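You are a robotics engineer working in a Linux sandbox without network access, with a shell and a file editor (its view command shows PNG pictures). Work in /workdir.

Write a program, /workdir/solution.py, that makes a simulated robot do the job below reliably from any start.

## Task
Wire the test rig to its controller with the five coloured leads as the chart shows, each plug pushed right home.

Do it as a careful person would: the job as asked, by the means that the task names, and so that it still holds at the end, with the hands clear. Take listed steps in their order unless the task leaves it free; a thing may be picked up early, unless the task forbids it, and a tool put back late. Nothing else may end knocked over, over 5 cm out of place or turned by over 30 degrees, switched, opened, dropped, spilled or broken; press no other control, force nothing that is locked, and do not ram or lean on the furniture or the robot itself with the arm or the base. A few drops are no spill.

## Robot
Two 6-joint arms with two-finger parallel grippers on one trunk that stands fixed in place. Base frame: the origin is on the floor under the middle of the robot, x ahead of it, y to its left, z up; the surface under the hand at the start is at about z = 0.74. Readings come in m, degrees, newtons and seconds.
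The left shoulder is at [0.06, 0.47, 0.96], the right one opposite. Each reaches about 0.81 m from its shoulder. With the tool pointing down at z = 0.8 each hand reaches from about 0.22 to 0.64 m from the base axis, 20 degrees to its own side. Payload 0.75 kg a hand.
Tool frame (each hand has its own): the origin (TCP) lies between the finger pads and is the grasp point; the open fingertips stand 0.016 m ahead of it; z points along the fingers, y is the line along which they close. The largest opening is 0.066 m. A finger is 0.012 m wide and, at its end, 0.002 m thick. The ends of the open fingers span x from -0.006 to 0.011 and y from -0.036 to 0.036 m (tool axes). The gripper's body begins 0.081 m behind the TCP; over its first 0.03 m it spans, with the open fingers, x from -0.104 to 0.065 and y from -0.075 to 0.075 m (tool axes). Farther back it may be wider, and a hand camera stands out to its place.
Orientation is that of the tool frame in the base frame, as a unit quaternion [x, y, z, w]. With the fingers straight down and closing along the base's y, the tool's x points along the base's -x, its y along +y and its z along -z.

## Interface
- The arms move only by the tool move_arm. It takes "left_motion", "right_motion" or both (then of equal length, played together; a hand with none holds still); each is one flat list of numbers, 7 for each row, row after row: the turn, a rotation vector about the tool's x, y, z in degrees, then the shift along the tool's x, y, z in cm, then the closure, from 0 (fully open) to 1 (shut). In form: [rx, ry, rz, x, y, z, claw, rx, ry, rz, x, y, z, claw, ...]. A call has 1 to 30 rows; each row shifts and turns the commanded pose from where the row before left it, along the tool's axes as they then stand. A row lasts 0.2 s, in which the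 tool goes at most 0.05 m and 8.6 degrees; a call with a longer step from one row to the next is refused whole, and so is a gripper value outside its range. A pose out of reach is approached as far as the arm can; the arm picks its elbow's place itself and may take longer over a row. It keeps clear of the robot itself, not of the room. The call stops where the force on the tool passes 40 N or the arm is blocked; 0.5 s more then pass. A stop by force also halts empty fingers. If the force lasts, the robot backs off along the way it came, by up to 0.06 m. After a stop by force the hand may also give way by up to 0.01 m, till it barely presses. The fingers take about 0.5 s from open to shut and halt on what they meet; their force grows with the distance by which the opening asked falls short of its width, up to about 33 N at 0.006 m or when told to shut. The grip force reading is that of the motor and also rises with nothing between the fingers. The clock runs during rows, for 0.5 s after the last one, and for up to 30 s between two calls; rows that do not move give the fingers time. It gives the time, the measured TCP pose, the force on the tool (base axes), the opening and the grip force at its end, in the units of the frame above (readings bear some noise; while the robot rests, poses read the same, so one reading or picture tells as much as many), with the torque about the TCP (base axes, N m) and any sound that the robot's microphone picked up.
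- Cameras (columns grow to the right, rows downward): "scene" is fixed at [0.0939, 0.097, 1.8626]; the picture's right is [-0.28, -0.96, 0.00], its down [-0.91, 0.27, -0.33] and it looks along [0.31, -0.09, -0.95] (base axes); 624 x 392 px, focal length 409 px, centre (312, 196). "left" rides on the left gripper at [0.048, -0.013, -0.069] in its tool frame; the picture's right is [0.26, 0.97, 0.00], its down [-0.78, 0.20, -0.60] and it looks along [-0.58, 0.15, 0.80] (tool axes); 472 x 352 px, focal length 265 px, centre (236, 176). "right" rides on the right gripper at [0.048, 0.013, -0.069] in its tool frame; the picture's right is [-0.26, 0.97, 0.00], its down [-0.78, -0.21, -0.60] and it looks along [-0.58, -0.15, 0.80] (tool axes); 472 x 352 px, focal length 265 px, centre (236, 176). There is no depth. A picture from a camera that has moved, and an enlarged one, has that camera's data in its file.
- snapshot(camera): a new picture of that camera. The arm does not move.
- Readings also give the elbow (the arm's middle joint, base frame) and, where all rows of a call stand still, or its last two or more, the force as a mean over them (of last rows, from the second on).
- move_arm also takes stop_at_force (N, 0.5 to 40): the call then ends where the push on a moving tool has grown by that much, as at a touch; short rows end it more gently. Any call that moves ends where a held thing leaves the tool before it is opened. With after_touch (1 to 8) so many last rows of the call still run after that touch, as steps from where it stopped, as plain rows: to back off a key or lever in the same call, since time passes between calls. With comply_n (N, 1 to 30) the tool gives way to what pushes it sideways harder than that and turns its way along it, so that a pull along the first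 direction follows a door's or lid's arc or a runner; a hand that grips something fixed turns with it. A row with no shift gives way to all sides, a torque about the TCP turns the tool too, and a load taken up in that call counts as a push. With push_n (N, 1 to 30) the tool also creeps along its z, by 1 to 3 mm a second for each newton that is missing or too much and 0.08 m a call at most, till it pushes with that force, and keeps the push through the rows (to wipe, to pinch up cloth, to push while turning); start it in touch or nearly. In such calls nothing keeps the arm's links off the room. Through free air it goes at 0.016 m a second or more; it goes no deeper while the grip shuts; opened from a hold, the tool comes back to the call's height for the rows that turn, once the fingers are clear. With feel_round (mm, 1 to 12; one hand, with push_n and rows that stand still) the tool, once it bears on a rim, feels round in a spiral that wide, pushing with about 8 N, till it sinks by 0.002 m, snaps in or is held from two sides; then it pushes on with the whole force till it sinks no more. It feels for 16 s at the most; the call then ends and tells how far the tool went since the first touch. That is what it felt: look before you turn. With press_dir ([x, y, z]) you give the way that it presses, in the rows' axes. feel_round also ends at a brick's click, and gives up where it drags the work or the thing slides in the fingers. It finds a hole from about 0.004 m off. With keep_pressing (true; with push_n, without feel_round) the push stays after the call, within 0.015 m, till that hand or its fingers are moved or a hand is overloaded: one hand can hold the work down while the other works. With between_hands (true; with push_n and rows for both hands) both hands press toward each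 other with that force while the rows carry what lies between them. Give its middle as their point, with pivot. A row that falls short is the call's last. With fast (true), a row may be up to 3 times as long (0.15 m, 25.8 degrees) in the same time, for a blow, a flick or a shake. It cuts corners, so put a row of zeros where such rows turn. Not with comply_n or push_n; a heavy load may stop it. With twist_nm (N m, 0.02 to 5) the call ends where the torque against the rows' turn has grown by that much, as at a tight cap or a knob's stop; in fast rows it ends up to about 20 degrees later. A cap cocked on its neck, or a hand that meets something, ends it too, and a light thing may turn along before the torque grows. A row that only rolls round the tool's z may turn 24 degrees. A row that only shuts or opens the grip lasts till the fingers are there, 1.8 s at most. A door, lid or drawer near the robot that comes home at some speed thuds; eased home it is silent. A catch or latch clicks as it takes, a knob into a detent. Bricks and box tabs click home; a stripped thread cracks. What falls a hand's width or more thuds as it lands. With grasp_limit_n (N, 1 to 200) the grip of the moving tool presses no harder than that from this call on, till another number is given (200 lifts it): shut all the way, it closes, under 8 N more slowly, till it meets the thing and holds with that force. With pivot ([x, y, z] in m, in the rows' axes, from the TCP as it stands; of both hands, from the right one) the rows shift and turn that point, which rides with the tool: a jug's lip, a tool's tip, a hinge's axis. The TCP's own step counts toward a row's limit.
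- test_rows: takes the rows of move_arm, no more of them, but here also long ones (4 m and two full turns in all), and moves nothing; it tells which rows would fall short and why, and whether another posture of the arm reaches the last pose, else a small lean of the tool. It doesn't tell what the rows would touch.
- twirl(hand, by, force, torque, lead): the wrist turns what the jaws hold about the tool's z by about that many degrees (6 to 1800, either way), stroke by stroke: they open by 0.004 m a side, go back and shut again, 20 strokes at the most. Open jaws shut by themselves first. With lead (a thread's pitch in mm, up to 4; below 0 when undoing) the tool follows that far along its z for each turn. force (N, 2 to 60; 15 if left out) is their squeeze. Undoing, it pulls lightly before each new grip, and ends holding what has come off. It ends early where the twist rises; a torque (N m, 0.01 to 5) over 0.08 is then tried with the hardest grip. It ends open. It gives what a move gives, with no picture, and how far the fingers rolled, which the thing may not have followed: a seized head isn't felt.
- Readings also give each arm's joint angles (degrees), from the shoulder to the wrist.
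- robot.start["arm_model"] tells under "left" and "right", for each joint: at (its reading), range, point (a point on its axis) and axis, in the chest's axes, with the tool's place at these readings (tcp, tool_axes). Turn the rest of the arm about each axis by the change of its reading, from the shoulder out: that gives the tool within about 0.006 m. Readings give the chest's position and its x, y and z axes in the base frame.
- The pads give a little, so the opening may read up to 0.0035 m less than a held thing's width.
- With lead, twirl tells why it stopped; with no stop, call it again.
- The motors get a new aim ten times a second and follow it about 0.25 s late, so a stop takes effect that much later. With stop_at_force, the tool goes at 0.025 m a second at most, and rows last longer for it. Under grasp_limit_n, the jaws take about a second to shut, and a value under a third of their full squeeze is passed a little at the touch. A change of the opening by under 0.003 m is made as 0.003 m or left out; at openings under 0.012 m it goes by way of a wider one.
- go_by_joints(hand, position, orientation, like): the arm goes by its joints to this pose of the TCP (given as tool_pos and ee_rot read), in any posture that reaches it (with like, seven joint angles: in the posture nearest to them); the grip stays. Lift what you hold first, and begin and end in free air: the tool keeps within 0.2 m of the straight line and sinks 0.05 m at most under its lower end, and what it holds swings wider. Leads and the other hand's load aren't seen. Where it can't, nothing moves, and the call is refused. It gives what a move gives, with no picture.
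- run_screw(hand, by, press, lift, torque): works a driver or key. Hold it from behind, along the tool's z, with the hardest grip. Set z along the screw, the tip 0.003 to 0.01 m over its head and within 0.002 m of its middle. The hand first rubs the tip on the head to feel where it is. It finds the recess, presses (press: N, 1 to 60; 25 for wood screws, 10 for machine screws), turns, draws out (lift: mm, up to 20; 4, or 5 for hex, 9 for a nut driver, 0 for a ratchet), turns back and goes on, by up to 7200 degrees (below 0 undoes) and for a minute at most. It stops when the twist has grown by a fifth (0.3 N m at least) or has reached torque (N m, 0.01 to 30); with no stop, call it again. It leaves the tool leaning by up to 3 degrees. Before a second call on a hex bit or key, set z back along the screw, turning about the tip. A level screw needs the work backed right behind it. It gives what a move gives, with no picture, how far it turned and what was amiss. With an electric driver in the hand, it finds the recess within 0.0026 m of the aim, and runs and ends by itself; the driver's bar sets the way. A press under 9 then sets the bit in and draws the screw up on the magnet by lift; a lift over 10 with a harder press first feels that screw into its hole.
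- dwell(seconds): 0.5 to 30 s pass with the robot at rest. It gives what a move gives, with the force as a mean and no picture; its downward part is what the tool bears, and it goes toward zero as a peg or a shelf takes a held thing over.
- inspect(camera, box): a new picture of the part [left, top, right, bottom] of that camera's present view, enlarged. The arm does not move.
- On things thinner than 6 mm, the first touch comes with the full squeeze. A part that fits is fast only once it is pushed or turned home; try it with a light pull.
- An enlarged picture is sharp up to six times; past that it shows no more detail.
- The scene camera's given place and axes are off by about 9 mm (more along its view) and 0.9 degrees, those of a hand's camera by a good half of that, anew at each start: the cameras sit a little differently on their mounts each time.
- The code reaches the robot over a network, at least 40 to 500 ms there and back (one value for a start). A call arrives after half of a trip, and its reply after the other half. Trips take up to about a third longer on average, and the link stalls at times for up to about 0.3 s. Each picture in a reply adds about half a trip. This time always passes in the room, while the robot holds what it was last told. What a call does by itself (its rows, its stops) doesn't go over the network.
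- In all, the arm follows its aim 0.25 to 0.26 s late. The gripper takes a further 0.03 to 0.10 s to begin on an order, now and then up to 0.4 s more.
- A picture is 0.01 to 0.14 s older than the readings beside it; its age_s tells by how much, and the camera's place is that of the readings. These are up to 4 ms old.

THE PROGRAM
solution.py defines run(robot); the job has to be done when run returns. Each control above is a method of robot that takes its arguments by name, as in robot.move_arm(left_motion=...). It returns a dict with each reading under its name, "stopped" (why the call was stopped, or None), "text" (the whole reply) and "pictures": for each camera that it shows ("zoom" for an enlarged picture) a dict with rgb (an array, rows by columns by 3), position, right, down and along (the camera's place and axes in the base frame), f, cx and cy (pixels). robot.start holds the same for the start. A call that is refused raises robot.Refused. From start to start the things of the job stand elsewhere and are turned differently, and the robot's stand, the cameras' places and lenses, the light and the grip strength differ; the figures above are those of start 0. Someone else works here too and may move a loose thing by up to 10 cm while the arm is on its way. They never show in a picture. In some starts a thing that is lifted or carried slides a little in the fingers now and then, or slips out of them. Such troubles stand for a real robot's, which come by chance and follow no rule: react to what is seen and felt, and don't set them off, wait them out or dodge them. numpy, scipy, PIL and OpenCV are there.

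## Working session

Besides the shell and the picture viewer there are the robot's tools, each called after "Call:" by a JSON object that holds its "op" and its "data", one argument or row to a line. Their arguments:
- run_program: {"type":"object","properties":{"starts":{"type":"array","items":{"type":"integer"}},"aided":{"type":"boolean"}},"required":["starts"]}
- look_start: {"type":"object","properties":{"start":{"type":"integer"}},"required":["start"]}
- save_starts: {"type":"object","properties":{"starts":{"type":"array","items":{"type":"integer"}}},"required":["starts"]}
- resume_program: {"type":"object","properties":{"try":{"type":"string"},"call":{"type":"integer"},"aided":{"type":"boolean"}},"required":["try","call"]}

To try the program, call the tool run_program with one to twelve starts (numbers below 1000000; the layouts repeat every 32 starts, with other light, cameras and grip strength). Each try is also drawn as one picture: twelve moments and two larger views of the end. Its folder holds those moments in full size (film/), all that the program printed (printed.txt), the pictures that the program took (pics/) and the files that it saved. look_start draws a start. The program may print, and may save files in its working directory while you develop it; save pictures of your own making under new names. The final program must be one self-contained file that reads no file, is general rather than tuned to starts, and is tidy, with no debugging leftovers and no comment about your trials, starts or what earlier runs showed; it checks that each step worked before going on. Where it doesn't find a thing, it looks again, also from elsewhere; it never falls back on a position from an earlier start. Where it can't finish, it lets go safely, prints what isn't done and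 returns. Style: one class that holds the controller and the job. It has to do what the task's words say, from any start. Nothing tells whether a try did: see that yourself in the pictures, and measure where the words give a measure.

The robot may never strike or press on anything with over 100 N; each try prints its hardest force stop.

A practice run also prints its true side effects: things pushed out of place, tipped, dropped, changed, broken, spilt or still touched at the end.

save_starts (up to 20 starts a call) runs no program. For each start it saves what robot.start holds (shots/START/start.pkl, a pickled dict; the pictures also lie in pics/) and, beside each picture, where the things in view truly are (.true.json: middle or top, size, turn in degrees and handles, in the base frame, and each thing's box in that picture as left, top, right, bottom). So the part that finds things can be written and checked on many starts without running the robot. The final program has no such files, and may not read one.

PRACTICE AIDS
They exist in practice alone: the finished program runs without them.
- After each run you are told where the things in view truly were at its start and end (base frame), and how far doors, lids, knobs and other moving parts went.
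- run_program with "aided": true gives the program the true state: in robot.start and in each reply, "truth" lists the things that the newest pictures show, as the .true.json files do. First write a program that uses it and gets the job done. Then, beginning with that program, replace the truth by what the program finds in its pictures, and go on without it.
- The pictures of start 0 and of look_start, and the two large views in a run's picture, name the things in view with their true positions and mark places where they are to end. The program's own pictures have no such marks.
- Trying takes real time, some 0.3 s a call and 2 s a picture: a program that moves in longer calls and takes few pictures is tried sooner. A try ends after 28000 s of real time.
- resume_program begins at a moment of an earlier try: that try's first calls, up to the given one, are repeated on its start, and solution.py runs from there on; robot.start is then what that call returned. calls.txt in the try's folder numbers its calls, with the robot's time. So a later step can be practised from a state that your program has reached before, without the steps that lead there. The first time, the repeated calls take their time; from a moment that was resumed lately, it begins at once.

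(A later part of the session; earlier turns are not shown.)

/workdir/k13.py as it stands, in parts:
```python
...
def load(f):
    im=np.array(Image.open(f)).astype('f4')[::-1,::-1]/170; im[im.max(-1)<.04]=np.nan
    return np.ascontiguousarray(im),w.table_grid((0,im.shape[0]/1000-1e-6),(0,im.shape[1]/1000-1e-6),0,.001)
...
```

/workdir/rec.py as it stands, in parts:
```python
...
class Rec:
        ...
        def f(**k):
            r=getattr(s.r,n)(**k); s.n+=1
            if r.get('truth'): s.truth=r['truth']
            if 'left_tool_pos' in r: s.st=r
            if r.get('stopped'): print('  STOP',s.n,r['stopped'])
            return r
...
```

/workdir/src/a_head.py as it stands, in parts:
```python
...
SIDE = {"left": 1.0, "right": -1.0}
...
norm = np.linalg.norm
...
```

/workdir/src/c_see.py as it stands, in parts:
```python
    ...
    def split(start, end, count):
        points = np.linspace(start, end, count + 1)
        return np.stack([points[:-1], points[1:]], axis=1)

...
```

```bash
cd /workdir && cat src/e_job.py && sed -n 1,290p src/f_job.py
```

```text
    # ------------------------------------------------------------------- job

    def park(self, *hands):
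        """Draw the hands back to where they hide nothing from the scene camera."""
        ways = {hand: [frame((x, SIDE[hand] * y, 1.03)) @ attitude(0) for x, y in ((0.2, 0.2), (0.02, 0.17))]
                for hand in hands if self.reading(hand)[0, 3] > 0.1}
        if ways:
            self.move_hands(ways)

    def unpark(self, *hands):
        ways = {hand: [frame((0.2, SIDE[hand] * 0.2, 1.03)) @ attitude(0)]
                for hand in hands if self.reading(hand)[0, 3] < 0.1}
        if ways:
            self.move_hands(ways)

    def easiest_roll(self, hand, poses, tilt=TILT):
        """The least roll of the tool about these poses' x that leaves the joints room."""
        def merit(roll):
            spare = min(self.spare_reach(hand, pose @ attitude(tilt, roll)) for pose in poses)
            return min(spare, 12) - 0.1 * abs(roll)
        return max(-SIDE[hand] * np.arange(0, 31, 10), key=merit)

    def survey(self, hand):
        """Measure a box's panel from several postures, and with it the joints' offsets."""
        box, sightings = self.boxes[hand], []
        self.unpark(hand)
        stands = [(1, 0.0, 0, 0), (3, 0.0, 0, 25), (2, 0.0, 0, -25), (2, 0.0, 25, 0), (2, 0.0, -25, 0),
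                  (1, 0.03, 0, 0), (1, -0.03, 0, 15), (1, 0.06, 0, -15), (3, 0.0, 0, 0), (2, 0.0, 0, 0)]
        for index, aside, yaw, roll in stands:
            back, up = (0.05, 0.085) if box.surveyed else (0.065, 0.11)
            stand = self.socket(hand, index) @ turn("z", yaw) @ frame((-back, aside, up))
            roll = roll or self.easiest_roll(hand, [stand])
            stand = stand @ frame((0, 0.085 * np.sin(np.radians(-roll)), 0)) @ attitude(TILT, roll)
            if len(sightings) == 4 or self.spare_reach(hand, stand) < 0:
                continue
            self.move(hand, stand)
            socket = self.fit_panel(hand, self.look(hand), index, 0.015 if box.surveyed else 0.035)
            if socket is not None:
                origin = socket @ frame((0, -box.sockets[index], -box.socket_height))
                sightings.append((self.reading(hand), self.joints(hand), inverse(self.pose(hand)) @ origin))
                self.adjust(hand, sightings)
        if len(sightings) < 2:
            raise RuntimeError(f"the {box.name}'s sockets were not found")

    def adjust(self, hand, sightings):
        """The joint offsets and the upright box that agree best with the sightings."""
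        def box_at(values):
            return frame(values[6:9]) @ turn("z", values[9])

        def misses(values):
            offsets, own = values[:6], []
            for reading, angles, seen in sightings:
                tool = self.correction(hand, angles, offsets) @ reading
                miss = gap(box_at(values), tool @ seen)
                own += [miss[:3] / 0.001, miss[3:] / 0.005]
            return np.concatenate([*own, offsets / 0.04, gap(tool, reading)[:3] / 0.005,
                                   [(values[8] - TABLE) / 0.001]])

        box = self.boxes[hand]
        values = least_squares(misses, np.r_[np.zeros(6), box.pose[:3, 3], heading(box.pose)]).x
        self.arms[hand].offsets, box.pose, box.surveyed = values[:6], box_at(values), True


    def scan(self, closely=False):
        """Picture the table from above; returns the poses of its loose plugs by colour, likeliest first."""
        front = min(box.pose[0, 3] for box in self.boxes.values())
        span = [self.boxes[hand].pose[1, 3] + 0.42 * SIDE[hand] for hand in ("right", "left")]
        grid = self.table_grid((front - 0.33, front + 0.1), span, TABLE + PLUG_RADIUS, 0.001)
        rgb = np.full(grid.shape, np.nan, np.float32)
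        for part in np.array_split(np.arange(grid.shape[1]), 3):
            view = self.look("scene", grid[:, part].reshape(-1, 3)[::23])
            rgb[:, part] = self.level(self.flatten(view, grid[:, part]))
        rgb[~self.on_free_table(self.scene, grid)] = np.nan
        if closely:
            self.scan_by_hand(rgb, grid, front)
        self.note("scan", rgb)
        masks = {colour: self.is_colour(rgb, colour) for colour in PIN}
        self.table, loose = SimpleNamespace(grid=grid, distances={}), {}
        for colour in PIN:
            others = np.any([masks[other] for other in PIN if other != colour], axis=0).astype(np.uint8)
            others = cv2.morphologyEx(others, cv2.MORPH_OPEN, np.ones((2, 2), np.uint8))
            self.table.distances[colour] = cv2.distanceTransform(1 - others, cv2.DIST_L2, 3) / np.float32(1000)
            sockets = [self.target(hand, colour) for hand in SIDE if (hand, colour) in self.plugged]
            plugs = [plug for plug in self.plugs_in(rgb, grid, colour)
                     if not any(self.seems_in(plug, socket) for socket in sockets)]
            loose[colour] = sorted(plugs, key=lambda plug: sum(is_close(plug, spot, 0.03, 181) for spot in self.shunned))
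        return loose

    def scan_by_hand(self, rgb, grid, front):
        """Lay the hand cameras' views of the table over the scene camera's."""
        nearest = np.full(grid.shape[:2], 0.2)
        for hand, side in SIDE.items():
            self.unpark(hand)
            self.set_claw(hand, FULL_OPENING)
            for back, y in ((0.13, 0.12), (0.13, 0.3), (0.13, 0.48), (0.27, 0.48), (0.27, 0.3), (0.27, 0.12)):
                self.move(hand, frame((front - back, side * y, TABLE + 0.25)) @ attitude(-10))
                view = self.look(hand)
                seen = self.level(self.flatten(view, grid))
                distance = norm(grid[..., :2] - (front - back + 0.02, side * y), axis=-1)
                better = (distance < nearest) & ~np.isnan(seen[..., 0]) & self.on_free_table(view, grid)
                rgb[better], nearest[better] = seen[better], distance[better]
            self.park(hand)

    @staticmethod
    def level(rgb):
        """Even out the light over a picture of the table."""
        small = np.clip(np.nan_to_num(rgb[::4, ::4], nan=1.0), 0.6, 1.6)
        light = cv2.medianBlur((small * 150).astype(np.uint8), 15) / np.float32(150)
        return rgb / cv2.resize(light, rgb.shape[1::-1])

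    def seems_in(self, plug, socket):
        """Whether what looks like a lying plug is the one in this socket."""
        eye = self.scene.pose[:3, 3]
        raised = eye + (plug[:3, 3] - eye) * (socket[2, 3] - eye[2]) / (plug[2, 3] - eye[2])
        seen = carry(inverse(socket), raised + plug[:3, 0] * -PLUG_BODY / 2)
        return -0.05 < seen[0] < 0.02 and abs(seen[1]) < 0.03 and abs(plug[:3, 0] @ socket[:3, 0]) > 0.8

    def target(self, hand, colour):
        return self.socket(hand, CHART[colour][hand == "right"])

    # -------------------------------------------------------------- planning

    def room(self, tool, opening):
        """How far the gripper at this pose stays from the trunk, the boxes and the plugs in them."""
        lines = [self.split((x, -half, z), (x, half, z), 12).reshape(-1, 3) for x, half, z in BODY]
        for side in (-1, 1):
            front, heel, *knuckle = self.finger((TIP_FRONT, HEEL, *KNUCKLE), side, opening)
            lines += [np.linspace(tip, corner, 6) for tip, corner in
                      ((front, knuckle[2]), (heel, knuckle[0]), (heel, knuckle[3]), (front, knuckle[3]))]
        blocks = [(np.eye(4), (-1, -1, 0), (TRUNK[0], 1, TRUNK[1]))]
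        for box in self.boxes.values():
            half, (setback, top) = box.width / 2, box.machinery
            blocks += [(box.pose, (0, -half, -1), (box.depth, half, box.height)),
                       (box.pose, (setback, -half, -1), (box.depth, half, top))]
        blocks += [(self.target(*end), (-0.05, -0.008, -0.008), (0, 0.008, 0.008)) for end in self.plugged]
        points, least = carry(tool, np.vstack(lines)), np.inf
        for pose, low, high in blocks:
            local = carry(inverse(pose), points)
            outside = np.maximum(low - local, local - high)
            least = min(least, (norm(np.maximum(outside, 0), axis=1) + np.minimum(outside.max(axis=1), 0)).min())
        return least

    def strain(self, hand, tool, opening):
        """The cost of gripping at this pose with too little room or too near the joints' ends."""
        room = min(self.room(tool @ frame((max(back - 0.035, 0) / 2, 0, -back)), opening + max(back - 0.016, 0) / 2)
                   for back in (0, 0.016, 0.035, 0.06, 0.085))
        spare = min(self.spare_reach(hand, pose) for pose in (tool, hovering(tool)))
        return 15000 * max(0.005 - room, 0) + 10 * max(4 - spare, 0)

    def hold(self, place=FIRM_PLACE, yaw=0, tilt=TILT, roll=0, opening=0.024, clearance=0.0005):
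        """The tool's pose in the frame of a lying plug, its fingertips so far above the table."""
        tool = frame((-place, 0, 0)) @ turn("z", yaw) @ attitude(tilt, roll) @ frame((-0.003, 0, -0.016))
        tips = [self.finger((HEEL, TIP_FRONT), side, opening) for side in (-1, 1)]
        lowest = carry(tool, np.vstack(tips))[:, 2].min()
        return tool @ frame((0, 0, (lowest + PLUG_RADIUS - clearance) / -tool[2, 2]))

    def plan_grip(self, hand, plug, spaces):
        """The best grip on a lying plug, given the space beside each place on it.

        Where another lead lies close, the fingertips stay above it.
        """
        grips = []
        ways = product(GRIP_PLACES.items(), (0, 10, -10, 180), (TILT, 10, -10), range(-40, 41, 8))
        for (place, (_, width)), yaw, tilt, roll in ways:
            lack = width / 2 + 0.0043 - spaces[place]
            firm = place == FIRM_PLACE and lack <= 0 and yaw == 0 and tilt == TILT and abs(roll) <= 16
            cost = (abs(roll) + min(abs(yaw), 20) + 1000 * abs(place - FIRM_PLACE)
                    + (0 if firm else 22 + 0.3 * abs(tilt - 10)) + (15 + 4000 * lack if lack > 0 else 0))
            opening = width + (0.0075 if abs(roll) <= 8 else 0.0045) + 0.002 * (abs(yaw) == 10)
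            clearance = 0.0 if abs(roll) >= 16 else 0.004 if lack > 0 else 0.0005
            grips.append(SimpleNamespace(place=place, opening=opening, firm=firm, cost=cost,
                                         way=(place, yaw, tilt, roll, opening, clearance)))
        best = None
        for grip in sorted(grips, key=lambda grip: grip.cost):
            if best is None or grip.cost < best.cost:
                grip.tool = self.hold(*grip.way)
                grip.cost += self.strain(hand, plug @ grip.tool, grip.opening)
                best = grip if best is None or grip.cost < best.cost else best
        return best

    def elbow_room(self, colour, plug, place=FIRM_PLACE):
        """How far the other leads lie from this place on a plug."""
        axis = [(x - place, 0, 0) for x in (-0.006, -0.002, 0.002, 0.006, 0.01)]
        return self.at(self.table.distances[colour], self.table.grid, carry(plug, axis), 0).min()

    def share_out(self, colour, plugs):
        """Which hand takes which of a lead's loose plugs."""
        hands = [hand for hand in SIDE if (hand, colour) not in self.plugged]
        plugs = sorted(plugs[:len(hands)], key=lambda plug: -plug[1, 3])
        if len(plugs) < len(hands):
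            hands = ["left" if plug[1, 0] + 5 * plug[1, 3] > 0 else "right" for plug in plugs]
        return dict(zip(hands, plugs))

    def hindrance(self, colour, plug):
        """How much a lead, once it is plugged in, would be in the way of taking up this plug."""
        sockets = [self.target(hand, colour) for hand in SIDE]
        tails = carry(inverse(plug), [carry(socket, (-0.04, 0, 0)) for socket in sockets])
        beneath = sum(15 * max(0.09 - abs(y), 0) for x, y, _ in tails if -0.14 < x < 0.04)
        left, right = (carry(inverse(socket), plug[:3, 3]) for socket in sockets)
        return beneath + 0.08 * (left[1] < 0.05 and right[1] > -0.05 and left[0] > -0.23)

    def choose(self, loose, whole):
        """The lead to wire next and its plugs by hand; with whole, one whose loose plugs are all in sight.

        A half-wired lead comes first, then one that lies clear and will cover no other.
        """
        leads = {colour: self.share_out(colour, plugs) for colour, plugs in loose.items()}
        options = []
        for colour, plugs in leads.items():
            wired = sum((hand, colour) in self.plugged for hand in SIDE)
            if plugs and not (whole and wired + len(plugs) < 2):
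                troubles = {hand: self.troubles.count((hand, colour)) for hand in plugs}
                cost = 0.3 * sum(troubles.values()) - 0.5 * wired
                cost += sum(0.2 * (self.boxes[hand].pose[0, 3] - plug[0, 3])
                            + 10 * max(0.016 - self.elbow_room(colour, plug), 0) for hand, plug in plugs.items())
                cost += sum(self.hindrance(colour, plug) for other in leads if other != colour
                            for plug in leads[other].values())
                # A plug that cannot be taken where it lies is drawn out by its lead's other end.
                easy = {hand: plug for hand, plug in plugs.items() if troubles[hand] < min(troubles.values()) + 3}
                options.append((cost, colour, easy))
        return min(options)[1:] if options else None

    def free_spot(self, hand):
        """A place for the held plug, near where it lay, at which it could be gripped firmly."""
        load, side, other = self.arms[hand].load, SIDE[hand], OTHER[hand]
        front, (x, y) = self.boxes[hand].pose[0, 3], load.origin[:2, 3]
        anchor, reach = load.origin[:2, 3], np.inf
        if self.arms[other].load or (other, load.colour) in self.plugged:
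            anchor = (self.pose(other) if self.arms[other].load else self.target(other, load.colour))[:2, 3]
            reach = max(0.5, norm((self.pose(hand) @ load.pose)[:2, 3] - anchor))
            y = anchor[1] + side * min(side * (y - anchor[1]), reach)
        y = side * max(side * y, 0.16)
        options = []
        for outward in {np.clip(round(side * heading(load.origin)), 50, 100), 60, 0}:
            turned = turn("z", side * outward)
            for new_x, inward in product(np.arange(max(0.275, front - 0.24), front - 0.08, 0.008), np.arange(-0.04, 0.1, 0.015)):
                spot = frame((new_x, y - side * inward, TABLE + PLUG_RADIUS)) @ turned
                cost = (np.hypot(new_x - x, inward) + 2 * max(0.2 * abs(new_x - x) - inward, 0)
                        + 10 * max(0.026 - self.elbow_room(load.colour, spot), 0)
                        + 20 * max(norm(spot[:2, 3] - anchor) - reach, 0)
                        + 0.03 * norm(gap(spot, load.origin)[3:]) + 0.1 * (outward == 0))
                options.append((cost, len(options), spot))
        least, best, firm = np.inf, None, self.hold()
        for cost, _, spot in sorted(options)[:150]:
            if cost < least:
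                cost += 0.01 * self.strain(hand, spot @ firm, 0.024) + 0.02 * self.strain(hand, spot @ inverse(load.pose), 0.026)
                least, best = (cost, spot) if cost < least else (least, best)
        return best

    def offer(self, hand, back, up=0.0):
        """The tool's pose that holds the plug in front of its seat, leaning clear of the panel."""
        load = self.arms[hand].load
        tilt = np.degrees(np.arctan2(load.pose[2, 0], -load.pose[0, 0]))
        pin = frame((PIN[load.colour], 0, 0))
        tip = load.socket @ frame((-back, 0, up)) @ pin @ turn("xy", load.roll, min(tilt - TILT + 1, 0))
        return tip @ inverse(load.pose @ pin)

    def way_out(self, hand, height, inward):
        """Poses that lift the tool off the table, draw it back from the panel and slacken its lead."""
        here = self.pose(hand)
        back = min(self.boxes[hand].pose[0, 3] - 0.11 - here[0, 3], 0)
        return [frame((share * back, -SIDE[hand] * inward * (1 + 2 * share) / 3, max(TABLE + z - here[2, 3], 0))) @ here
                for share, z in ((0, 0.035), (1, height))]

    # ------------------------------------------------------------- measuring

    def plug_box(self, plug, margin):
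        return carry(plug, [(x, y, 0) for x in (-PLUG_LENGTH - margin, margin) for y in (-margin, margin)])

    def hide_others(self, view, colour):
        """Mark the other leads as things that may cover a plug of this colour."""
        view.hidden |= cv2.erode(self.shows_others(view.rgb, colour).astype(np.uint8), np.ones((7, 7), np.uint8))

    def sight(self, hand, colour, guess, within):
        """A lying plug's pose as the hand camera shows it near the guess."""
        view = self.look(hand, self.plug_box(guess, within + 0.01))
        x, y, z = guess[:3, 3]
        grid = self.table_grid((x - 0.1, x + 0.1), (y - 0.1, y + 0.1), z, 0.001)
        starts = [guess] + [plug @ half_turn for plug in self.plugs_in(self.flatten(view, grid), grid, colour)[:2]
                            for half_turn in (np.eye(4), frame((-0.032, 0, 0)) @ turn("z", 180))]
        self.hide_others(view, colour)
        image, outline = self.strength(view, colour), self.plug_outline(view)

        def merit(fit):
            return np.nansum(2 * fit[1] - 1) + 4 * fit[0][:3, 0] @ guess[:3, 0]

        # The height is held at first, lest the plug and its shadow pass for a nearer plug.
        plug, _ = max((self.fit(view, image, outline, start, [0.01, 0.01, 0.0001, 20, 1, 15], reach=0.04)
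                       for start in starts), key=merit)
        plug, hits = max((self.fit(view, image, outline, plug, [0.003, 0.003, 0.0015, 20, 3, 5], plug @ frame((0, aside, 0)),
                                   reach=0.012) for aside in (0, -0.002, 0.002, -0.004, 0.004)), key=merit)
        self.note("sight", view, plug, hits)
        if np.nansum(hits) < 14 or np.nanmean(hits) < 0.55 or norm(plug[:3, 3] - guess[:3, 3]) > 0.02 + 1.5 * within:
            self.shunned.append(guess)
            raise RuntimeError("the plug is not where it was seen")
        height = np.clip(plug[2, 3], TABLE + PLUG_RADIUS - 0.003, TABLE + PLUG_RADIUS + 0.006)
        return frame((*plug[:2, 3], height)) @ turn("z", heading(plug))

    @staticmethod
    def unrolled(held):
        """A held plug's pose, rolled about its own axis till its y lies across the fingers."""
        axis = held[:3, 0]
        across = (0, 1, 0) - axis[1] * axis
        across /= norm(across)
        return frame(held[:3, 3], np.column_stack([axis, across, np.cross(axis, across)]))

    def holds(self, hand):
        return self.arms[hand].load is not None and ON_BODY[0] < self.opening(hand) < ON_BODY[1] + 0.001

    def fit_held(self, hand, view):
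        """The held plug's pose in the tool's frame."""
        tool, load = self.pose(hand), self.arms[hand].load
        axis = load.pose[:3, 0] * (1, 0, 1) / norm(load.pose[:3:2, 0])
        prior = self.unrolled(frame(load.pose[:3, 3] * (1, 0, 1), axis[:, None]))
        shifts = [(x, 0, z) for x in (-0.005, 0, 0.005) for z in (-0.003, 0, 0.003)]
        plug, hits = self.best_fit(view, self.strength(view, load.colour), self.plug_outline(view), tool @ prior,
                                   [0.005, 0.0007, 0.003, 2, 5, 1.5], shifts, reach=0.025)
        self.note("held", view, plug, hits)
        if np.nansum(hits) < 15 or np.nanmean(hits) < 0.55:
            raise RuntimeError("the plug does not sit right in the fingers")
        return self.unrolled(inverse(tool) @ plug)

    def fit_socket(self, view, socket, plug, colour, spread):
        """A socket's pose, bettered by what the picture shows of its disc past the plug."""
        pin = np.vstack([self.ring(x, 0.003, 8) for x in (0, PIN[colour])])
        for solid in (*self.plug_solids(), pin):
            self.hide(view, carry(plug, solid), 0.003)
        segments = self.circle((0, 0, 0), DISC_RADIUS, 64)
        shifts = np.mgrid[-1:2, -1:2, -1:2].reshape(3, -1).T * spread
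        seen, hits = self.best_fit(view, self.strength(view, "black"), lambda pose: segments, socket,
                                   [*spread, 0.01, 0.01, 0.01], shifts, reach=0.015)
        self.note("socket", view, seen, hits, segments)
        return seen if np.nansum(hits) > 10 and np.nanmean(hits) > 0.6 else socket

    def stands_out(self, hand, colour):
        """Look down on a socket; returns how far its plug is from home, or None if it has none."""
        socket = self.target(hand, colour)
        for back, up, tilt in ((0.035, 0.095, 8), (0.06, 0.075, 15)):
            stand = socket @ frame((-back, 0, up))
            roll = self.easiest_roll(hand, [stand], tilt)
            self.move(hand, stand @ frame((0, up * np.tan(np.radians(-roll)), 0)) @ attitude(tilt, roll))
            view = self.look(hand, self.plug_box(socket, 0.02))
            plug, hits = self.best_fit(view, self.strength(view, colour), self.plug_outline(view), socket,
                                       [0.005, 0.002, 0.0002, 20, 3, 3],
                                       [(x, 0, 0) for x in (0, -0.004, -0.008, -0.012)], reach=0.02)
            self.note("sight", view, plug, hits)
            top = self.flatten(view, carry(plug, self.split((-PLUG_BODY, 0, 0), (0, 0, 0), 12)[:, 0]))
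            if np.nansum(hits) >= 12 and np.mean(self.is_colour(top, colour)) >= 0.4:
                return -(inverse(self.fit_socket(view, socket, plug, colour, (0.002, 0.002, 0.0001))) @ plug)[0, 3]
        return None

    # -------------------------------------------------------------- handling
```

```bash
cd /workdir && sed -n 290,560p src/f_job.py; cat views.py k15.py rec.py mk.py
```

```text
    # -------------------------------------------------------------- handling

    def hover(self, hand, pose):
        """Go to a pose over the table, by a high way where it is far."""
        here = self.pose(hand)
        high = [frame((0, 0, max(TABLE + 0.18 - end[2, 3], 0))) @ end for end in (here, pose)]
        self.move(hand, *([] if is_close(pose, here, 0.08, 45) else high), pose)

    def line_up(self, hand, colour, plug, spaces):
        """Bring the open fingers round a lying plug; returns its pose and the grip."""
        grip = self.plan_grip(hand, plug, spaces)
        self.set_claw(hand, 0.05)
        for _ in range(3):
            over = hovering(plug @ grip.tool)
            self.hover(hand, over)
            plug = self.sight(hand, colour, plug, 0.04)
            grip = self.plan_grip(hand, plug, spaces)
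            if is_close(hovering(plug @ grip.tool), over, 0.045, 25):
                break
        else:
            raise RuntimeError("the plug looks different from each side")
        self.note("plan", hand, grip.way, grip.firm, round(grip.cost, 1), self.room(plug @ grip.tool, grip.opening))
        self.set_claw(hand, grip.opening + 0.012)
        self.move(hand, plug @ grip.tool @ frame((0, 0, -0.035)), stride=0.02)
        plug = self.sight(hand, colour, plug, 0.006)
        self.set_claw(hand, grip.opening)
        self.settle(hand, plug @ grip.tool @ frame((0, 0, -0.016)), 0.0015, 3)
        self.move(hand, plug @ grip.tool @ frame((0, 0, -0.006)), stride=0.012)
        self.settle(hand, plug @ grip.tool, 0.001, 3)
        return plug, grip

    def pick(self, hand, colour, plug):
        """Take hold of a lying plug; one that cannot be gripped firmly is first laid in a better place."""
        spaces = {place: self.elbow_room(colour, plug, place) for place in GRIP_PLACES}
        for _ in range(5):
            plug, grip = self.line_up(hand, colour, plug, spaces)
            self.set_opening(hand, 0.0)
            self.note("gripped", hand, self.opening(hand))
            least, most = GRIP_PLACES[grip.place]
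            if not least < self.opening(hand) < most:
                spaces[grip.place] = min(spaces[grip.place], most / 2 + 0.004) - 0.004
                self.let_go(hand)
                continue
            socket = self.target(hand, colour)
            self.arms[hand].load = SimpleNamespace(
                colour=colour, pose=inverse(self.pose(hand)) @ plug, origin=plug, socket=socket,
                roll=self.easiest_roll(hand, [socket @ frame((-back, 0, 0.008)) for back in (0.005, 0.06)]))
            if grip.firm:
                return
            plug, spaces = self.lay(hand), dict.fromkeys(GRIP_PLACES, np.inf)
        raise RuntimeError("the plug cannot be gripped firmly")

    def lay(self, hand):
        """Put the held plug down at a free spot and let go; returns the spot."""
        spot = self.free_spot(hand)
        self.note("spot", hand, spot, round(heading(spot)))
        goal = spot @ inverse(self.arms[hand].load.pose)
        self.move(hand, *self.way_out(hand, 0.045, 0.01), frame((0, 0, 0.035)) @ goal, frame((0, 0, 0.006)) @ goal,
                  stride=0.02)
        self.settle(hand, goal, 0.002, 2)
        self.let_go(hand)
        return spot

    def let_go(self, hand):
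        self.arms[hand].load = None
        self.set_opening(hand, 0.026)
        self.move(hand, self.pose(hand) @ frame((0, 0, -0.05)), stride=0.02)

    def put_back(self, hand, colour):
        """Empty a hand whose plug did not get into its socket."""
        load = self.arms[hand].load
        if load and self.opening(hand) > 0.002 and self.pose(hand)[2, 3] > TABLE + 0.025:
            self.note("putback", hand, colour)
            self.lay(hand)
        elif self.arms[hand].claw == 1:
            self.let_go(hand)

    def bring(self, hands):
        """Carry the held plugs in step to the front of their sockets; returns whether they got there."""
        for _ in range(3):
            ways = {}
            for hand in filter(self.holds, hands):
                load = self.arms[hand].load
                load.pose = self.unrolled(load.pose)
                ways[hand] = [*self.way_out(hand, 0.08, 0.025), self.offer(hand, 0.065, 0.035), self.offer(hand, 0.05)]
            if not ways or not self.drive(ways, 0.025):
                return True
        return False

    def insert(self, hand, colour):
        """Line the held plug up with its socket and push it in."""
        load, pin = self.arms[hand].load, PIN[colour]
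        for miss in ((0, 0, 0), (0, 0, 0), (0, 0, 0.002), (0, 0, -0.002)):
            if not self.holds(hand):
                raise RuntimeError("the plug slipped from the fingers")
            self.settle(hand, self.offer(hand, 0.04), 0.003, 2)
            view = self.look(hand, np.vstack([self.plug_box(self.pose(hand) @ load.pose, 0.012),
                                              carry(load.socket, self.ring(0, 0.016, 8))]))
            load.pose = self.fit_held(hand, view)
            load.socket = frame(miss) @ self.fit_socket(view, self.target(hand, colour), self.pose(hand) @ load.pose,
                                                        colour, (0.0003, 0.002, 0.002))
            home = self.offer(hand, 0.0)
            self.note("inhand", load.pose, round(np.degrees(np.arctan2(load.pose[2, 0], -load.pose[0, 0])), 1), load.roll, self.room(home, 0.015))
            if self.room(home, 0.015) < 0.001 or not is_close(load.pose, inverse(self.hold()), 0.012, 14):
                raise RuntimeError("the plug has slid too far in the fingers")
            for back in (0.014, 0.008, 0.003):
                self.move(hand, self.offer(hand, pin + back), stride=0.012)
            if self.press(hand, home, load.socket[:3, 0], pin) < 0.003 and self.holds(hand):
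                return
            self.drive({hand: [self.offer(hand, pin + 0.01)]}, 0.005)
        raise RuntimeError("the plug does not go into its socket")

    def press(self, hand, home, way, pin):
        """Push the held plug on, ever harder, till it sinks no more; returns how far it is from home."""
        def remainder():
            return (home[:3, 3] - self.pose(hand)[:3, 3]) @ way

        for force in PUSHES:
            left = remainder()
            self.note("press", force, gap(self.pose(hand), home)[:3], self.state[hand + "_ft_force"])
            goal = min(left - np.clip(left, 0.001, 0.003), pin - 0.004)
            if self.drive({hand: [frame(-goal * way) @ home]}, 0.004, force * way):
                return remainder()
            seated = force >= 16 and remainder() < 0.002 and left - remainder() < 0.0004
            missed = force >= 9 and remainder() > pin - 0.0015
            if seated or missed or remainder() < -0.003:
                break
        self.note("pressed", force, gap(self.pose(hand), home)[:3], self.state[hand + "_ft_force"])
        self.drive({hand: [self.pose(hand)]}, 0.01, 0.01 * way)
        return remainder()

    def reseat(self, hand, colour, out):
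        """Grip a plug that stands out of its socket and push it on."""
        socket = self.target(hand, colour)
        home = socket @ turn("x", self.easiest_roll(hand, [socket])) @ self.hold()
        goal = frame(-out * socket[:3, 0]) @ home
        self.set_claw(hand, 0.028)
        self.move(hand, goal @ frame((0, 0, -0.06)), goal @ frame((0, 0, -0.015)), stride=0.02)
        self.settle(hand, goal, 0.0008, 4)
        self.set_opening(hand, 0.0)
        self.press(hand, home, socket[:3, 0], PIN[colour])
        self.let_go(hand)

    def withdraw(self, *hands):
        """Lift the empty hands clear of everything and park them."""
        for hand in hands:
            self.arms[hand].load = None
            self.set_claw(hand, max(self.opening(hand), 0.026))
            for _ in range(3):
                if self.pose(hand)[2, 3] < TABLE + 0.16:
                    self.drive({hand: self.way_out(hand, 0.2, 0.0)[1:]})
        self.park(*hands)

    # --------------------------------------------------------------- the job

    def prepare(self):
        """Calibrate the cameras and the arms, and measure where the sockets are."""
        for hand, side in SIDE.items():
            view = self.view_of(self.robot.start["pictures"][hand])
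            for y in (0.3, 0.15, 0.4, None):
                if self.calibrate_camera(hand, view):
                    break
                if y is None:
                    raise RuntimeError(f"the {hand} camera does not show its fingers clearly")
                self.move(hand, frame((0.33, side * y, TABLE + 0.2)) @ attitude(0))
                view = self.look(hand)
        self.park(*SIDE)
        seen = self.boxes["right"].pose if any(self.find_boxes(self.look("scene")) for _ in range(2)) else None
        if seen is None:
            self.unpark("right")
            self.move("right", frame((0.42, -0.18, TABLE + 0.42)) @ attitude(0))
            if not self.find_boxes(self.look("right")):
                raise RuntimeError("the controller is not in sight")
        for hand in ("right", "left"):
            self.survey(hand)
        self.park(*SIDE)
        if seen is not None:
            self.scene.pose = self.boxes["right"].pose @ inverse(seen) @ self.scene.pose

    def check(self, hand, colour):
        """See that a plug is home, and press it on where it is not."""
        for tries_left in (2, 1, 0):
            self.plugged.pop((hand, colour), None)
            out = self.stands_out(hand, colour)
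            self.note("seat", hand, colour, out and round(1000 * out, 1))
            if out is None:
                raise RuntimeError("the socket is empty")
            self.plugged[hand, colour] = out
            if out < HOME_GAP:
                return
            if tries_left:
                self.reseat(hand, colour, out)
        raise RuntimeError("the plug does not go right home")

    def plug_in(self, hand, colour):
        self.insert(hand, colour)
        self.let_go(hand)
        self.check(hand, colour)

    def attempt(self, step, hand, colour, *more):
        """Do a step on one end of a lead; returns whether it worked."""
        try:
            step(hand, colour, *more)
        except (RuntimeError, self.robot.Refused) as why:
            print(f"{hand} hand, {colour} lead: {why}")
            self.troubles.append((hand, colour))
            return False
        return True

    def connect(self, colour, plugs):
        """Take up a lead by its loose ends and plug them in; the hands end empty and parked."""
        self.unpark(*plugs)
        if all(self.attempt(self.pick, hand, colour, plug) for hand, plug in plugs.items()):
            if self.bring(plugs):
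                for hand in plugs:
                    self.attempt(self.plug_in, hand, colour)
            else:
                self.troubles += [(hand, colour) for hand in plugs]
        for hand in plugs:
            self.attempt(self.put_back, hand, colour)
        self.withdraw(*plugs)

    def check_all(self):
        self.note("finalcheck")
        self.unpark(*SIDE)
        for hand in SIDE:
            self.set_claw(hand, FULL_OPENING)
            for colour in sorted(PIN, key=lambda colour: CHART[colour][hand == "right"]):
                self.attempt(self.check, hand, colour)
            self.withdraw(hand)

    def undone(self):
        return [(hand, colour) for colour, hand in product(PIN, SIDE)
                if self.plugged.get((hand, colour), np.inf) >= HOME_GAP]

    def wire(self):
        self.prepare()
        for patience in (10, 20, 30):
            while len(self.plugged) < 2 * len(CHART) and len(self.troubles) < patience:
                task = self.choose(self.scan(), whole=True) or self.choose(self.scan(closely=True), whole=False)
                if task is None:
                    break
                self.connect(*task)
            self.check_all()
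            if not self.undone():
                return

    def run(self):
        try:
            self.wire()
        except (RuntimeError, self.robot.Refused) as why:
            print(f"Stopped: {why}")
            for hand in SIDE:
                self.set_opening(hand, max(self.opening(hand), 0.026))
        for hand, colour in self.undone():
            print(f"Not done: the {colour} plug is not home in the {self.boxes[hand].name}")


def run(robot):
    Wiring(robot).run()
import dev,glob,re,json,pickle,numpy as np,cv2
from PIL import Image
M=dev.module(); globals().update({k:v for k,v in vars(M).items() if not k.startswith('__')})
def wiring(run):
    w=M.Wiring.__new__(M.Wiring); vars(w).update(pickle.load(open(sorted(glob.glob(f'runs/{run}/w*.pkl'))[0],'rb'))); w.note=lambda *a:None; w.LOG=pickle.load(open(f'runs/{run}/moves.pkl','rb')); w.run_=run; return w
def view(w,n,opening=None):
    p=json.load(open(f'runs/{w.run_}/pics/{n:03d}_zoom.json')); p['rgb']=np.array(Image.open(f'runs/{w.run_}/pics/{n:03d}_zoom.png').convert('RGB'))
    e=[x for x in w.LOG if x[1]<n][-2:]; e=min(e,key=lambda x:norm(x[3][:3,3]-p['position'])); h=e[0]
    if norm(e[3][:3,3]-p['position'])>.1: e=min([[x for x in w.LOG if x[1]<n and x[0]==h][-1] for h in SIDE],key=lambda x:norm(x[3][:3,3]-p['position'])); h=e[0]
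    w.state={h+'_tool_pos':e[3][:3,3],h+'_ee_rot':Rotation.from_matrix(e[3][:3,:3]).as_quat(),h+'_joint angles':np.degrees(np.insert(e[4],2,0)),h+'_opening':opening}
    v=w.view_of(p); v.pose=w.pose(h)@w.arms[h].mount; w.hide_fingers(v,w.pose(h),opening); return h,v
def sights(run):
    L=open(f'runs/{run}/log.txt').read().split('\n'); col=None; out=[]; second=False
    for i,l in enumerate(L):
        if l.startswith('=='): col=l.split()[3]
        m=re.match(r' \[(\d+)\] sight \[(.*?)\] ypr \[(.*?)\] hits (\d+) (\d+)',l)
        if m and float(m[2].split()[2])<785: out.append((run,int(m[1]),col,np.array(m[2].split(),float)/1000,float(m[3].split()[0]),int(m[4]),int(m[5]),' plan ' in L[i-1]))
    return out
from views import *
import sys,time
rng=np.random.default_rng(0); ims=[]; stat=[]
for run in sorted(r[5:] for r in glob.glob('runs/021_*')):
    w=wiring(run); S=sights(run)
    if run=='021_start2': S=[s for s in S if s[1]<400 or 540<s[1]<660]
    for (_,n,col,p,yaw,hit,miss,second) in S:
        if p[0]<.19 or (len(sys.argv)>1 and col!='black' and miss<6): continue
        h,v=view(w,n,.036 if second else .05); w.look=lambda *a:v; got=[]
        w.note=lambda tag,*a:got.append(a)
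        z=TABLE+PLUG_RADIUS; eye=v.pose[:3,3]; q=eye+(p-eye)*(z-eye[2])/(p[2]-eye[2])
        g=frame(q+np.r_[rng.normal(0,.002 if second else .006,2),0])@turn('z',yaw+rng.normal(0,3)); t0=time.time()
        try: w.sight(h,col,g,.006 if second else .04); ok=True
        except RuntimeError: ok=False
        _,pl,hits=got[-1]; stat.append((col,pl[2,3]*1000,np.nanmean(hits),norm(pl[:3,3]-p)*1000,ok,time.time()-t0))
        if not ok or abs(pl[2,3]-z)>.003 or np.nanmean(hits)<.72 or norm(pl[:3,3]-p)>.003:
            im=dev.overlay(w,v,w.plug_outline(v)(pl),pl,hits); c=w.project(v,carry(pl,(-.018,0,0))).astype(int); r=110 if second else 75
            im=cv2.resize(np.pad(im,((r,r),(r,r),(0,0)))[max(c[1],0):max(c[1],0)+2*r,max(c[0],0):max(c[0],0)+2*r],(170,170)).copy()
            cv2.putText(im,f'{run[9:]}:{n} z{pl[2,3]*1000:.0f} {int(np.nansum(hits))}/{int(np.sum(hits==0))} {"" if ok else "X"}',(2,12),0,.4,(255,255,0),1); ims.append(im)
for c in PIN:
    a=np.array([s[1:] for s in stat if s[0]==c],float)
    if len(a): print(c,len(a),'z',np.percentile(a[:,0],[0,10,50,90,100]).round(1),'hit',np.percentile(a[:,1],[0,10,50]).round(2),'moved',np.percentile(a[:,2],[50,90]).round(1),'fail',int(len(a)-a[:,3].sum()),'t',a[:,4].mean().round(2))
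print(len(ims)); dev.sheet(ims[:32],8)
import pickle,time,traceback
from PIL import Image
np.set_printoptions(precision=4,suppress=True,linewidth=170)
class Rec:
    def __init__(s,r): s.r=r; s.start=r.start; s.Refused=r.Refused; s.st=r.start; s.pics=[]; s.n=0; s.truth=None; s.w=None
    def __getattr__(s,n):
        def f(**k):
            r=getattr(s.r,n)(**k); s.n+=1
            if r.get('truth'): s.truth=r['truth']
            if 'left_tool_pos' in r: s.st=r
            if r.get('stopped'): print('  STOP',s.n,r['stopped'])
            return r
        return f
LOG=[]
def mm(v): return np.round(1000*np.asarray(v),1)
def dg(v): return np.round(np.degrees(v),1)
class Dev(Wiring):
    k=0
    def note(s,tag,*a):
        if tag in('sight','held','socket'):
            view,pose,hits=a[:3]; segs=a[3] if len(a)>3 else s.plug_outline(view)(pose)
            im=np.clip(view.rgb*170,0,255); im[view.hidden>0]=im[view.hidden>0]*.8+(25,0,25); im=im.astype('u1')
            for i,q in enumerate(s.project(view,carry(pose,segs.mean(1)))):
                c=(0,255,255) if len(hits)!=len(segs) or hits[i]==1 else (255,0,255) if hits[i]==0 else (120,120,120)
                if np.abs(q).max()<3000: cv2.circle(im,(int(q[0]),int(q[1])),1,c,-1)
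            s.k+=1; Image.fromarray(im).save(f'o{s.robot.n:03d}_{s.k:03d}_{tag}.jpg',quality=90)
            print(f' [{s.robot.n}]',tag,mm(pose[:3,3]),'ypr',Rotation.from_matrix(pose[:3,:3]).as_euler('ZYX',degrees=True).round(1),'hits',int(np.nansum(hits)),int(np.sum(hits==0)))
        elif tag=='scan': Image.fromarray(np.clip(np.nan_to_num(a[0][::-1,::-1])*170,0,255).astype('u1')).save(f'scan{s.robot.n:03d}.jpg',quality=92)
        else: print(f' [{s.robot.n}]',tag,*[round(float(x),4) if isinstance(x,float) else x if not isinstance(x,np.ndarray) else mm(x[:3,3]) if x.shape==(4,4) else mm(x) for x in a])
    def connect(s,colour,plugs):
        print(f'== [{s.robot.n}] t={s.state["time_s"]}',colour,*[(h,*mm(p[:2,3]).tolist(),round(heading(p)),'space',float(mm(s.elbow_room(colour,p)))) for h,p in plugs.items()]); Wiring.connect(s,colour,plugs)
        if s.robot.truth: print('   truth',[(t['centre'],t['tilt']) for t in s.robot.truth if t['name']==colour+' plug'])
    def scan(s,closely=False):
        s.dump(f'w{s.robot.n:03d}.pkl'); r=Wiring.scan(s,closely); print(f' [{s.robot.n}] loose',closely,{c:[(*np.round(1000*p[:2,3]).astype(int).tolist(),round(heading(p))) for p in v] for c,v in r.items() if v}); return r
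    def insert(s,hand,colour):
        print(f' [{s.robot.n}] insert',hand,colour); s.dump(f'i{s.robot.n:03d}.pkl'); Wiring.insert(s,hand,colour)
    def survey(s,h):
        Wiring.survey(s,h); print('survey',h,s.robot.n,dg(s.arms[h].offsets),mm(s.boxes[h].pose[:3,3]),round(heading(s.boxes[h].pose),2))
    def play(s,rows):
        r=Wiring.play(s,rows)
        for h in rows: LOG.append((h,s.robot.n,s.arms[h].aim,s.reading(h),s.joints(h),s.state[h+'_ft_force'],s.state[h+'_moment'],bool(r),False))
        return r
    def drive(s,ways,*a,**k):
        r=Wiring.drive(s,ways,*a,**k)
        if r and 'reach' in r: print('  STOP',s.robot.n,r)
        for h,p in ways.items():
            m=gap(p[-1],s.pose(h))
            if not r and not is_close(p[-1],s.pose(h),.02,5): print(f' [{s.robot.n}] FAR',h,mm(p[-1][:3,3]),mm(m[:3]),dg(m[3:]),dg(s.joints(h)))
        return r
    def settle(s,hand,goal,*a,**k):
        n=s.robot.n; m0=gap(goal,s.pose(hand)); Wiring.settle(s,hand,goal,*a,**k); m=gap(goal,s.pose(hand))
        print(f' [{s.robot.n}] settle',mm(m0[:3]),dg(m0[3:]),'->',mm(m[:3]),dg(m[3:]),s.robot.n-n,'calls F',s.state[hand+'_ft_force'])
    def dump(s,name='w.pkl'):
        pickle.dump({k:v for k,v in vars(s).items() if k not in('robot','table','state')},open(name,'wb'))
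def revive(robot,name):
    r=Rec(robot); w=Dev.__new__(Dev); vars(w).update(pickle.load(open(name,'rb'))); w.robot=r; w.state=robot.start
    return r,w
def logged(w,job):
    import sys,io
    t0=time.time(); out=sys.stdout; sys.stdout=open('log.txt','w')
    try: job()
    except Exception: traceback.print_exc(file=sys.stdout); traceback.print_exc(file=out)
    finally:
        sys.stdout.close(); sys.stdout=out; pickle.dump(LOG,open('moves.pkl','wb'))
        L=open('log.txt').read().split('\n'); print('\n'.join(l[:110] for l in L if ' lead: ' in l or l.startswith(('Stopped','Not done')))); print('gaps',[round(1000*float(v),1) for v in w.plugged.values()],'real',round(time.time()-t0))
def run(robot):
    w=Dev(Rec(robot)); logged(w,w.run)
import sys,dev,re
src=dev.source()
if len(sys.argv)==1: src=re.sub(r'(?m)^ *self\.note\(.*\n','',src)
for f in sys.argv[1:]: src+='\n'+open(f).read()
open('/workdir/solution.py','w').write(src); compile(src,'s','exec')
```

```bash
cd /workdir && head -30 runs/021_start2/calls.txt | cut -c1-120; grep -c inspect runs/021_start2/calls.txt; ls runs/021_start2/pics/*_zoom.png | wc -l; ls runs/021_start2/pics | head -30; du -sh runs; df -h . | tail -1
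```

```text
1 3.6 s move_arm
2 3.7 s snapshot
3 5.5 s move_arm
4 7.8 s move_arm
5 7.9 s snapshot
6 11.1 s move_arm
7 11.2 s snapshot
8 14.6 s move_arm
9 14.7 s snapshot
10 17.1 s move_arm
11 17.2 s snapshot
12 19.2 s move_arm
13 21.5 s move_arm
14 21.6 s snapshot
15 24.1 s move_arm
16 24.2 s snapshot
17 27.0 s move_arm
18 27.1 s snapshot
19 29.7 s move_arm
20 29.8 s snapshot
21 33.4 s move_arm
22 33.5 s inspect
23 33.7 s inspect
24 33.9 s inspect
25 36.0 s move_arm
26 40.5 s move_arm
27 40.5 s inspect
28 42.3 s move_arm
29 42.4 s inspect
30 43.5 s move_arm
259
259
000_left.json
000_left.png
000_right.json
000_right.png
000_scene.json
000_scene.png
002_scene.json
002_scene.png
005_right.json
005_right.png
008_right.json
008_right.png
010_right.json
010_right.png
013_right.json
013_right.png
016_left.json
016_left.png
019_left.json
019_left.png
021_left.json
021_left.png
024_left.json
024_left.png
026_zoom.json
026_zoom.png
027_zoom.json
027_zoom.png
028_zoom.json
028_zoom.png
2.4G	runs
/dev/vda        252G  3.8G   78G   5% /
```

```bash
cd /workdir && python3 - <<'E'
s=open('views.py').read()
s=s.replace("""    p=json.load(open(f'runs/{w.run_}/pics/{n:03d}_zoom.json')); p['rgb']=np.array(Image.open(f'runs/{w.run_}/pics/{n:03d}_zoom.png').convert('RGB'))""",
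"""    calls=[int(l.split()[0]) for l in open(f'runs/{w.run_}/calls.txt') if 'inspect' in l]
    fs=sorted(glob.glob(f'runs/{w.run_}/pics/*_zoom.png'),key=lambda f:int(f.split('/')[-1].split('_')[0])); f=fs[calls.index(n)]
    p=json.load(open(f[:-3]+'json')); p['rgb']=np.array(Image.open(f).convert('RGB'))""")
open('views.py','w').write(s)
E
timeout 550 python3 k15.py hard 2>&1 | tail -12
```

```text
red 3 z [747.6 747.6 747.8 747.8 747.9] hit [0.37 0.38 0.43] moved [ 2.7 19.6] fail 2 t 0.12
black 40 z [745.6 746.6 747.2 748.4 749.8] hit [0.32 0.39 0.67] moved [12.1 73. ] fail 18 t 0.12
yellow 8 z [746.7 746.8 747.6 749.5 750.2] hit [0.33 0.36 0.51] moved [ 5.1 20.9] fail 4 t 0.11
green 7 z [746.7 746.8 747.5 748.1 748.3] hit [0.37 0.43 0.69] moved [ 4.1 21.3] fail 3 t 0.12
blue 6 z [746.9 747.1 747.4 747.6 747.7] hit [0.52 0.55 0.93] moved [ 9.3 20.6] fail 1 t 0.12
46
```

```bash
cd /workdir && cat dev.py | head -40; ls -t v | head -3
```

```text
import importlib,types,glob,pickle,sys,os,time,json
import numpy as np,cv2
from PIL import Image
np.set_printoptions(precision=4,suppress=True,linewidth=170)
def source(): return ''.join(open(f).read() for f in sorted(glob.glob('/workdir/src/[a-y]_*.py')))
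def module():
    m=types.ModuleType('sol'); exec(compile(source(),'sol','exec'),m.__dict__); return m
class Fake:
    def __init__(s,start): s.start=start; s.pic=None
    def snapshot(s,camera): return {'pictures':{camera:s.pic}}
    def inspect(s,camera,box): return {'pictures':{'zoom':s.pic}}
def overlay(w,view,segs=None,pose=None,hits=None,sc=1):
    im=np.clip(view.rgb*170,0,255); im[view.hidden>0]=im[view.hidden>0]*.7+(40,0,40); im=cv2.resize(im.astype('u1'),None,fx=sc,fy=sc,interpolation=cv2.INTER_CUBIC)
    if segs is not None:
        uv=w.project(view,segs.mean(1)@pose[:3,:3].T+pose[:3,3])
        for i,q in enumerate(uv):
            c=(0,255,255) if hits is None or len(hits)!=len(uv) or hits[i]==1 else (255,0,255) if hits[i]==0 else (120,120,120)
            if np.abs(q).max()<3000: cv2.circle(im,(int(q[0]*sc),int(q[1]*sc)),1,c,-1)
    return im
def sheet(ims,cols=4,out='/workdir/v/m.png'):
    H=max(i.shape[0] for i in ims);W=max(i.shape[1] for i in ims);g=np.zeros(((len(ims)+cols-1)//cols*H,cols*W,3),'u1')
    for k,i in enumerate(ims): g[k//cols*H:k//cols*H+i.shape[0],k%cols*W:k%cols*W+i.shape[1]]=i
    Image.fromarray(g).save(out)
m.png
m2.png
rect16.png
```

View /workdir/v/m.png

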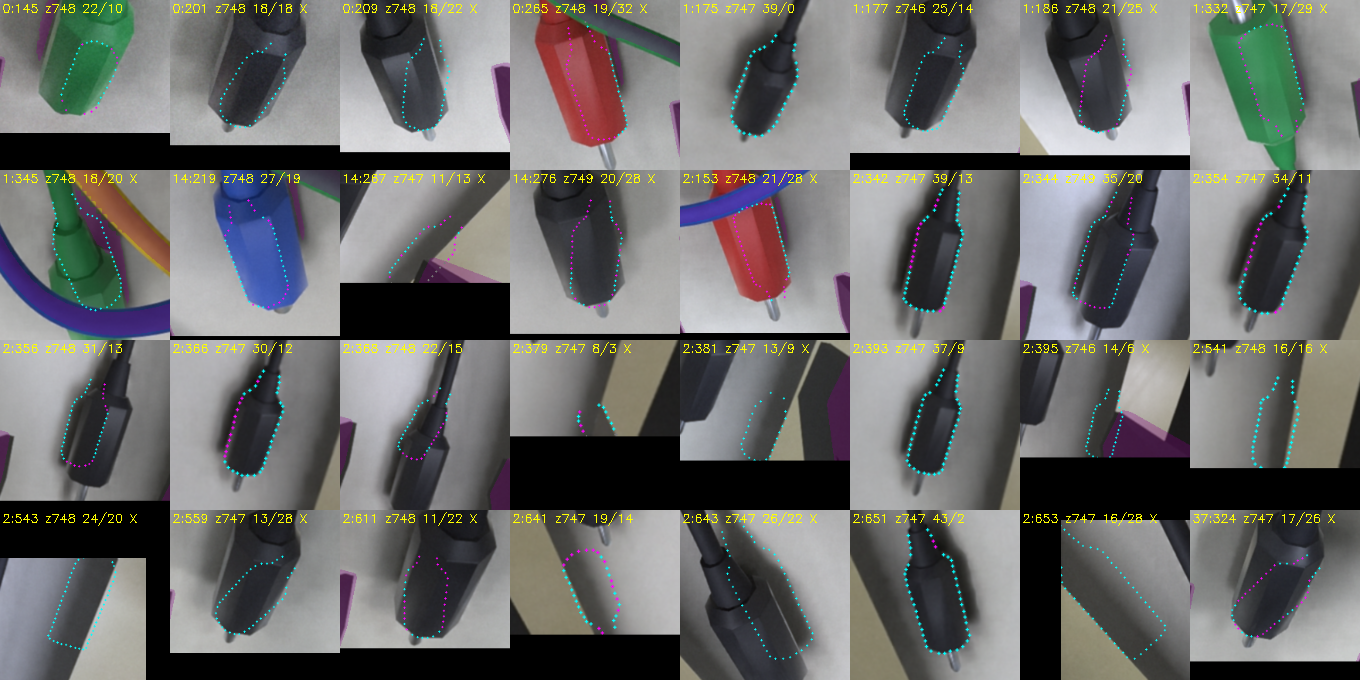

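```bash
cd /workdir && python3 - <<'E'
s=open('views.py').read()
a=s.index("    e=[x for x in w.LOG"); b=s.index("    w.state=")
s=s[:a]+"    e=min([[x for x in w.LOG if x[1]<n and x[0]==h][-1] for h in SIDE],key=lambda x:norm(x[3][:3,3]-p['position'])); h=e[0]\n"+s[b:]
open('views.py','w').write(s)
E
timeout 550 python3 k15.py 2>&1 | tail -12
```

```text
red 54 z [746.3 746.9 747.5 748.2 748.7] hit [0.91 0.98 1.  ] moved [0.3 1. ] fail 0 t 0.12
black 40 z [745.3 746.5 747.1 747.8 748. ] hit [0.72 0.77 0.87] moved [ 2.  32.6] fail 1 t 0.13
yellow 46 z [746.3 746.7 747.5 748.6 753.2] hit [0.89 0.97 1.  ] moved [0.4 1.6] fail 0 t 0.12
green 31 z [746.1 746.8 747.4 748.3 748.7] hit [0.91 0.95 1.  ] moved [0.4 1.8] fail 0 t 0.12
blue 34 z [746.6 747.  747.6 748.4 749.1] hit [0.89 0.98 1.  ] moved [0.2 1.5] fail 0 t 0.12
24
```

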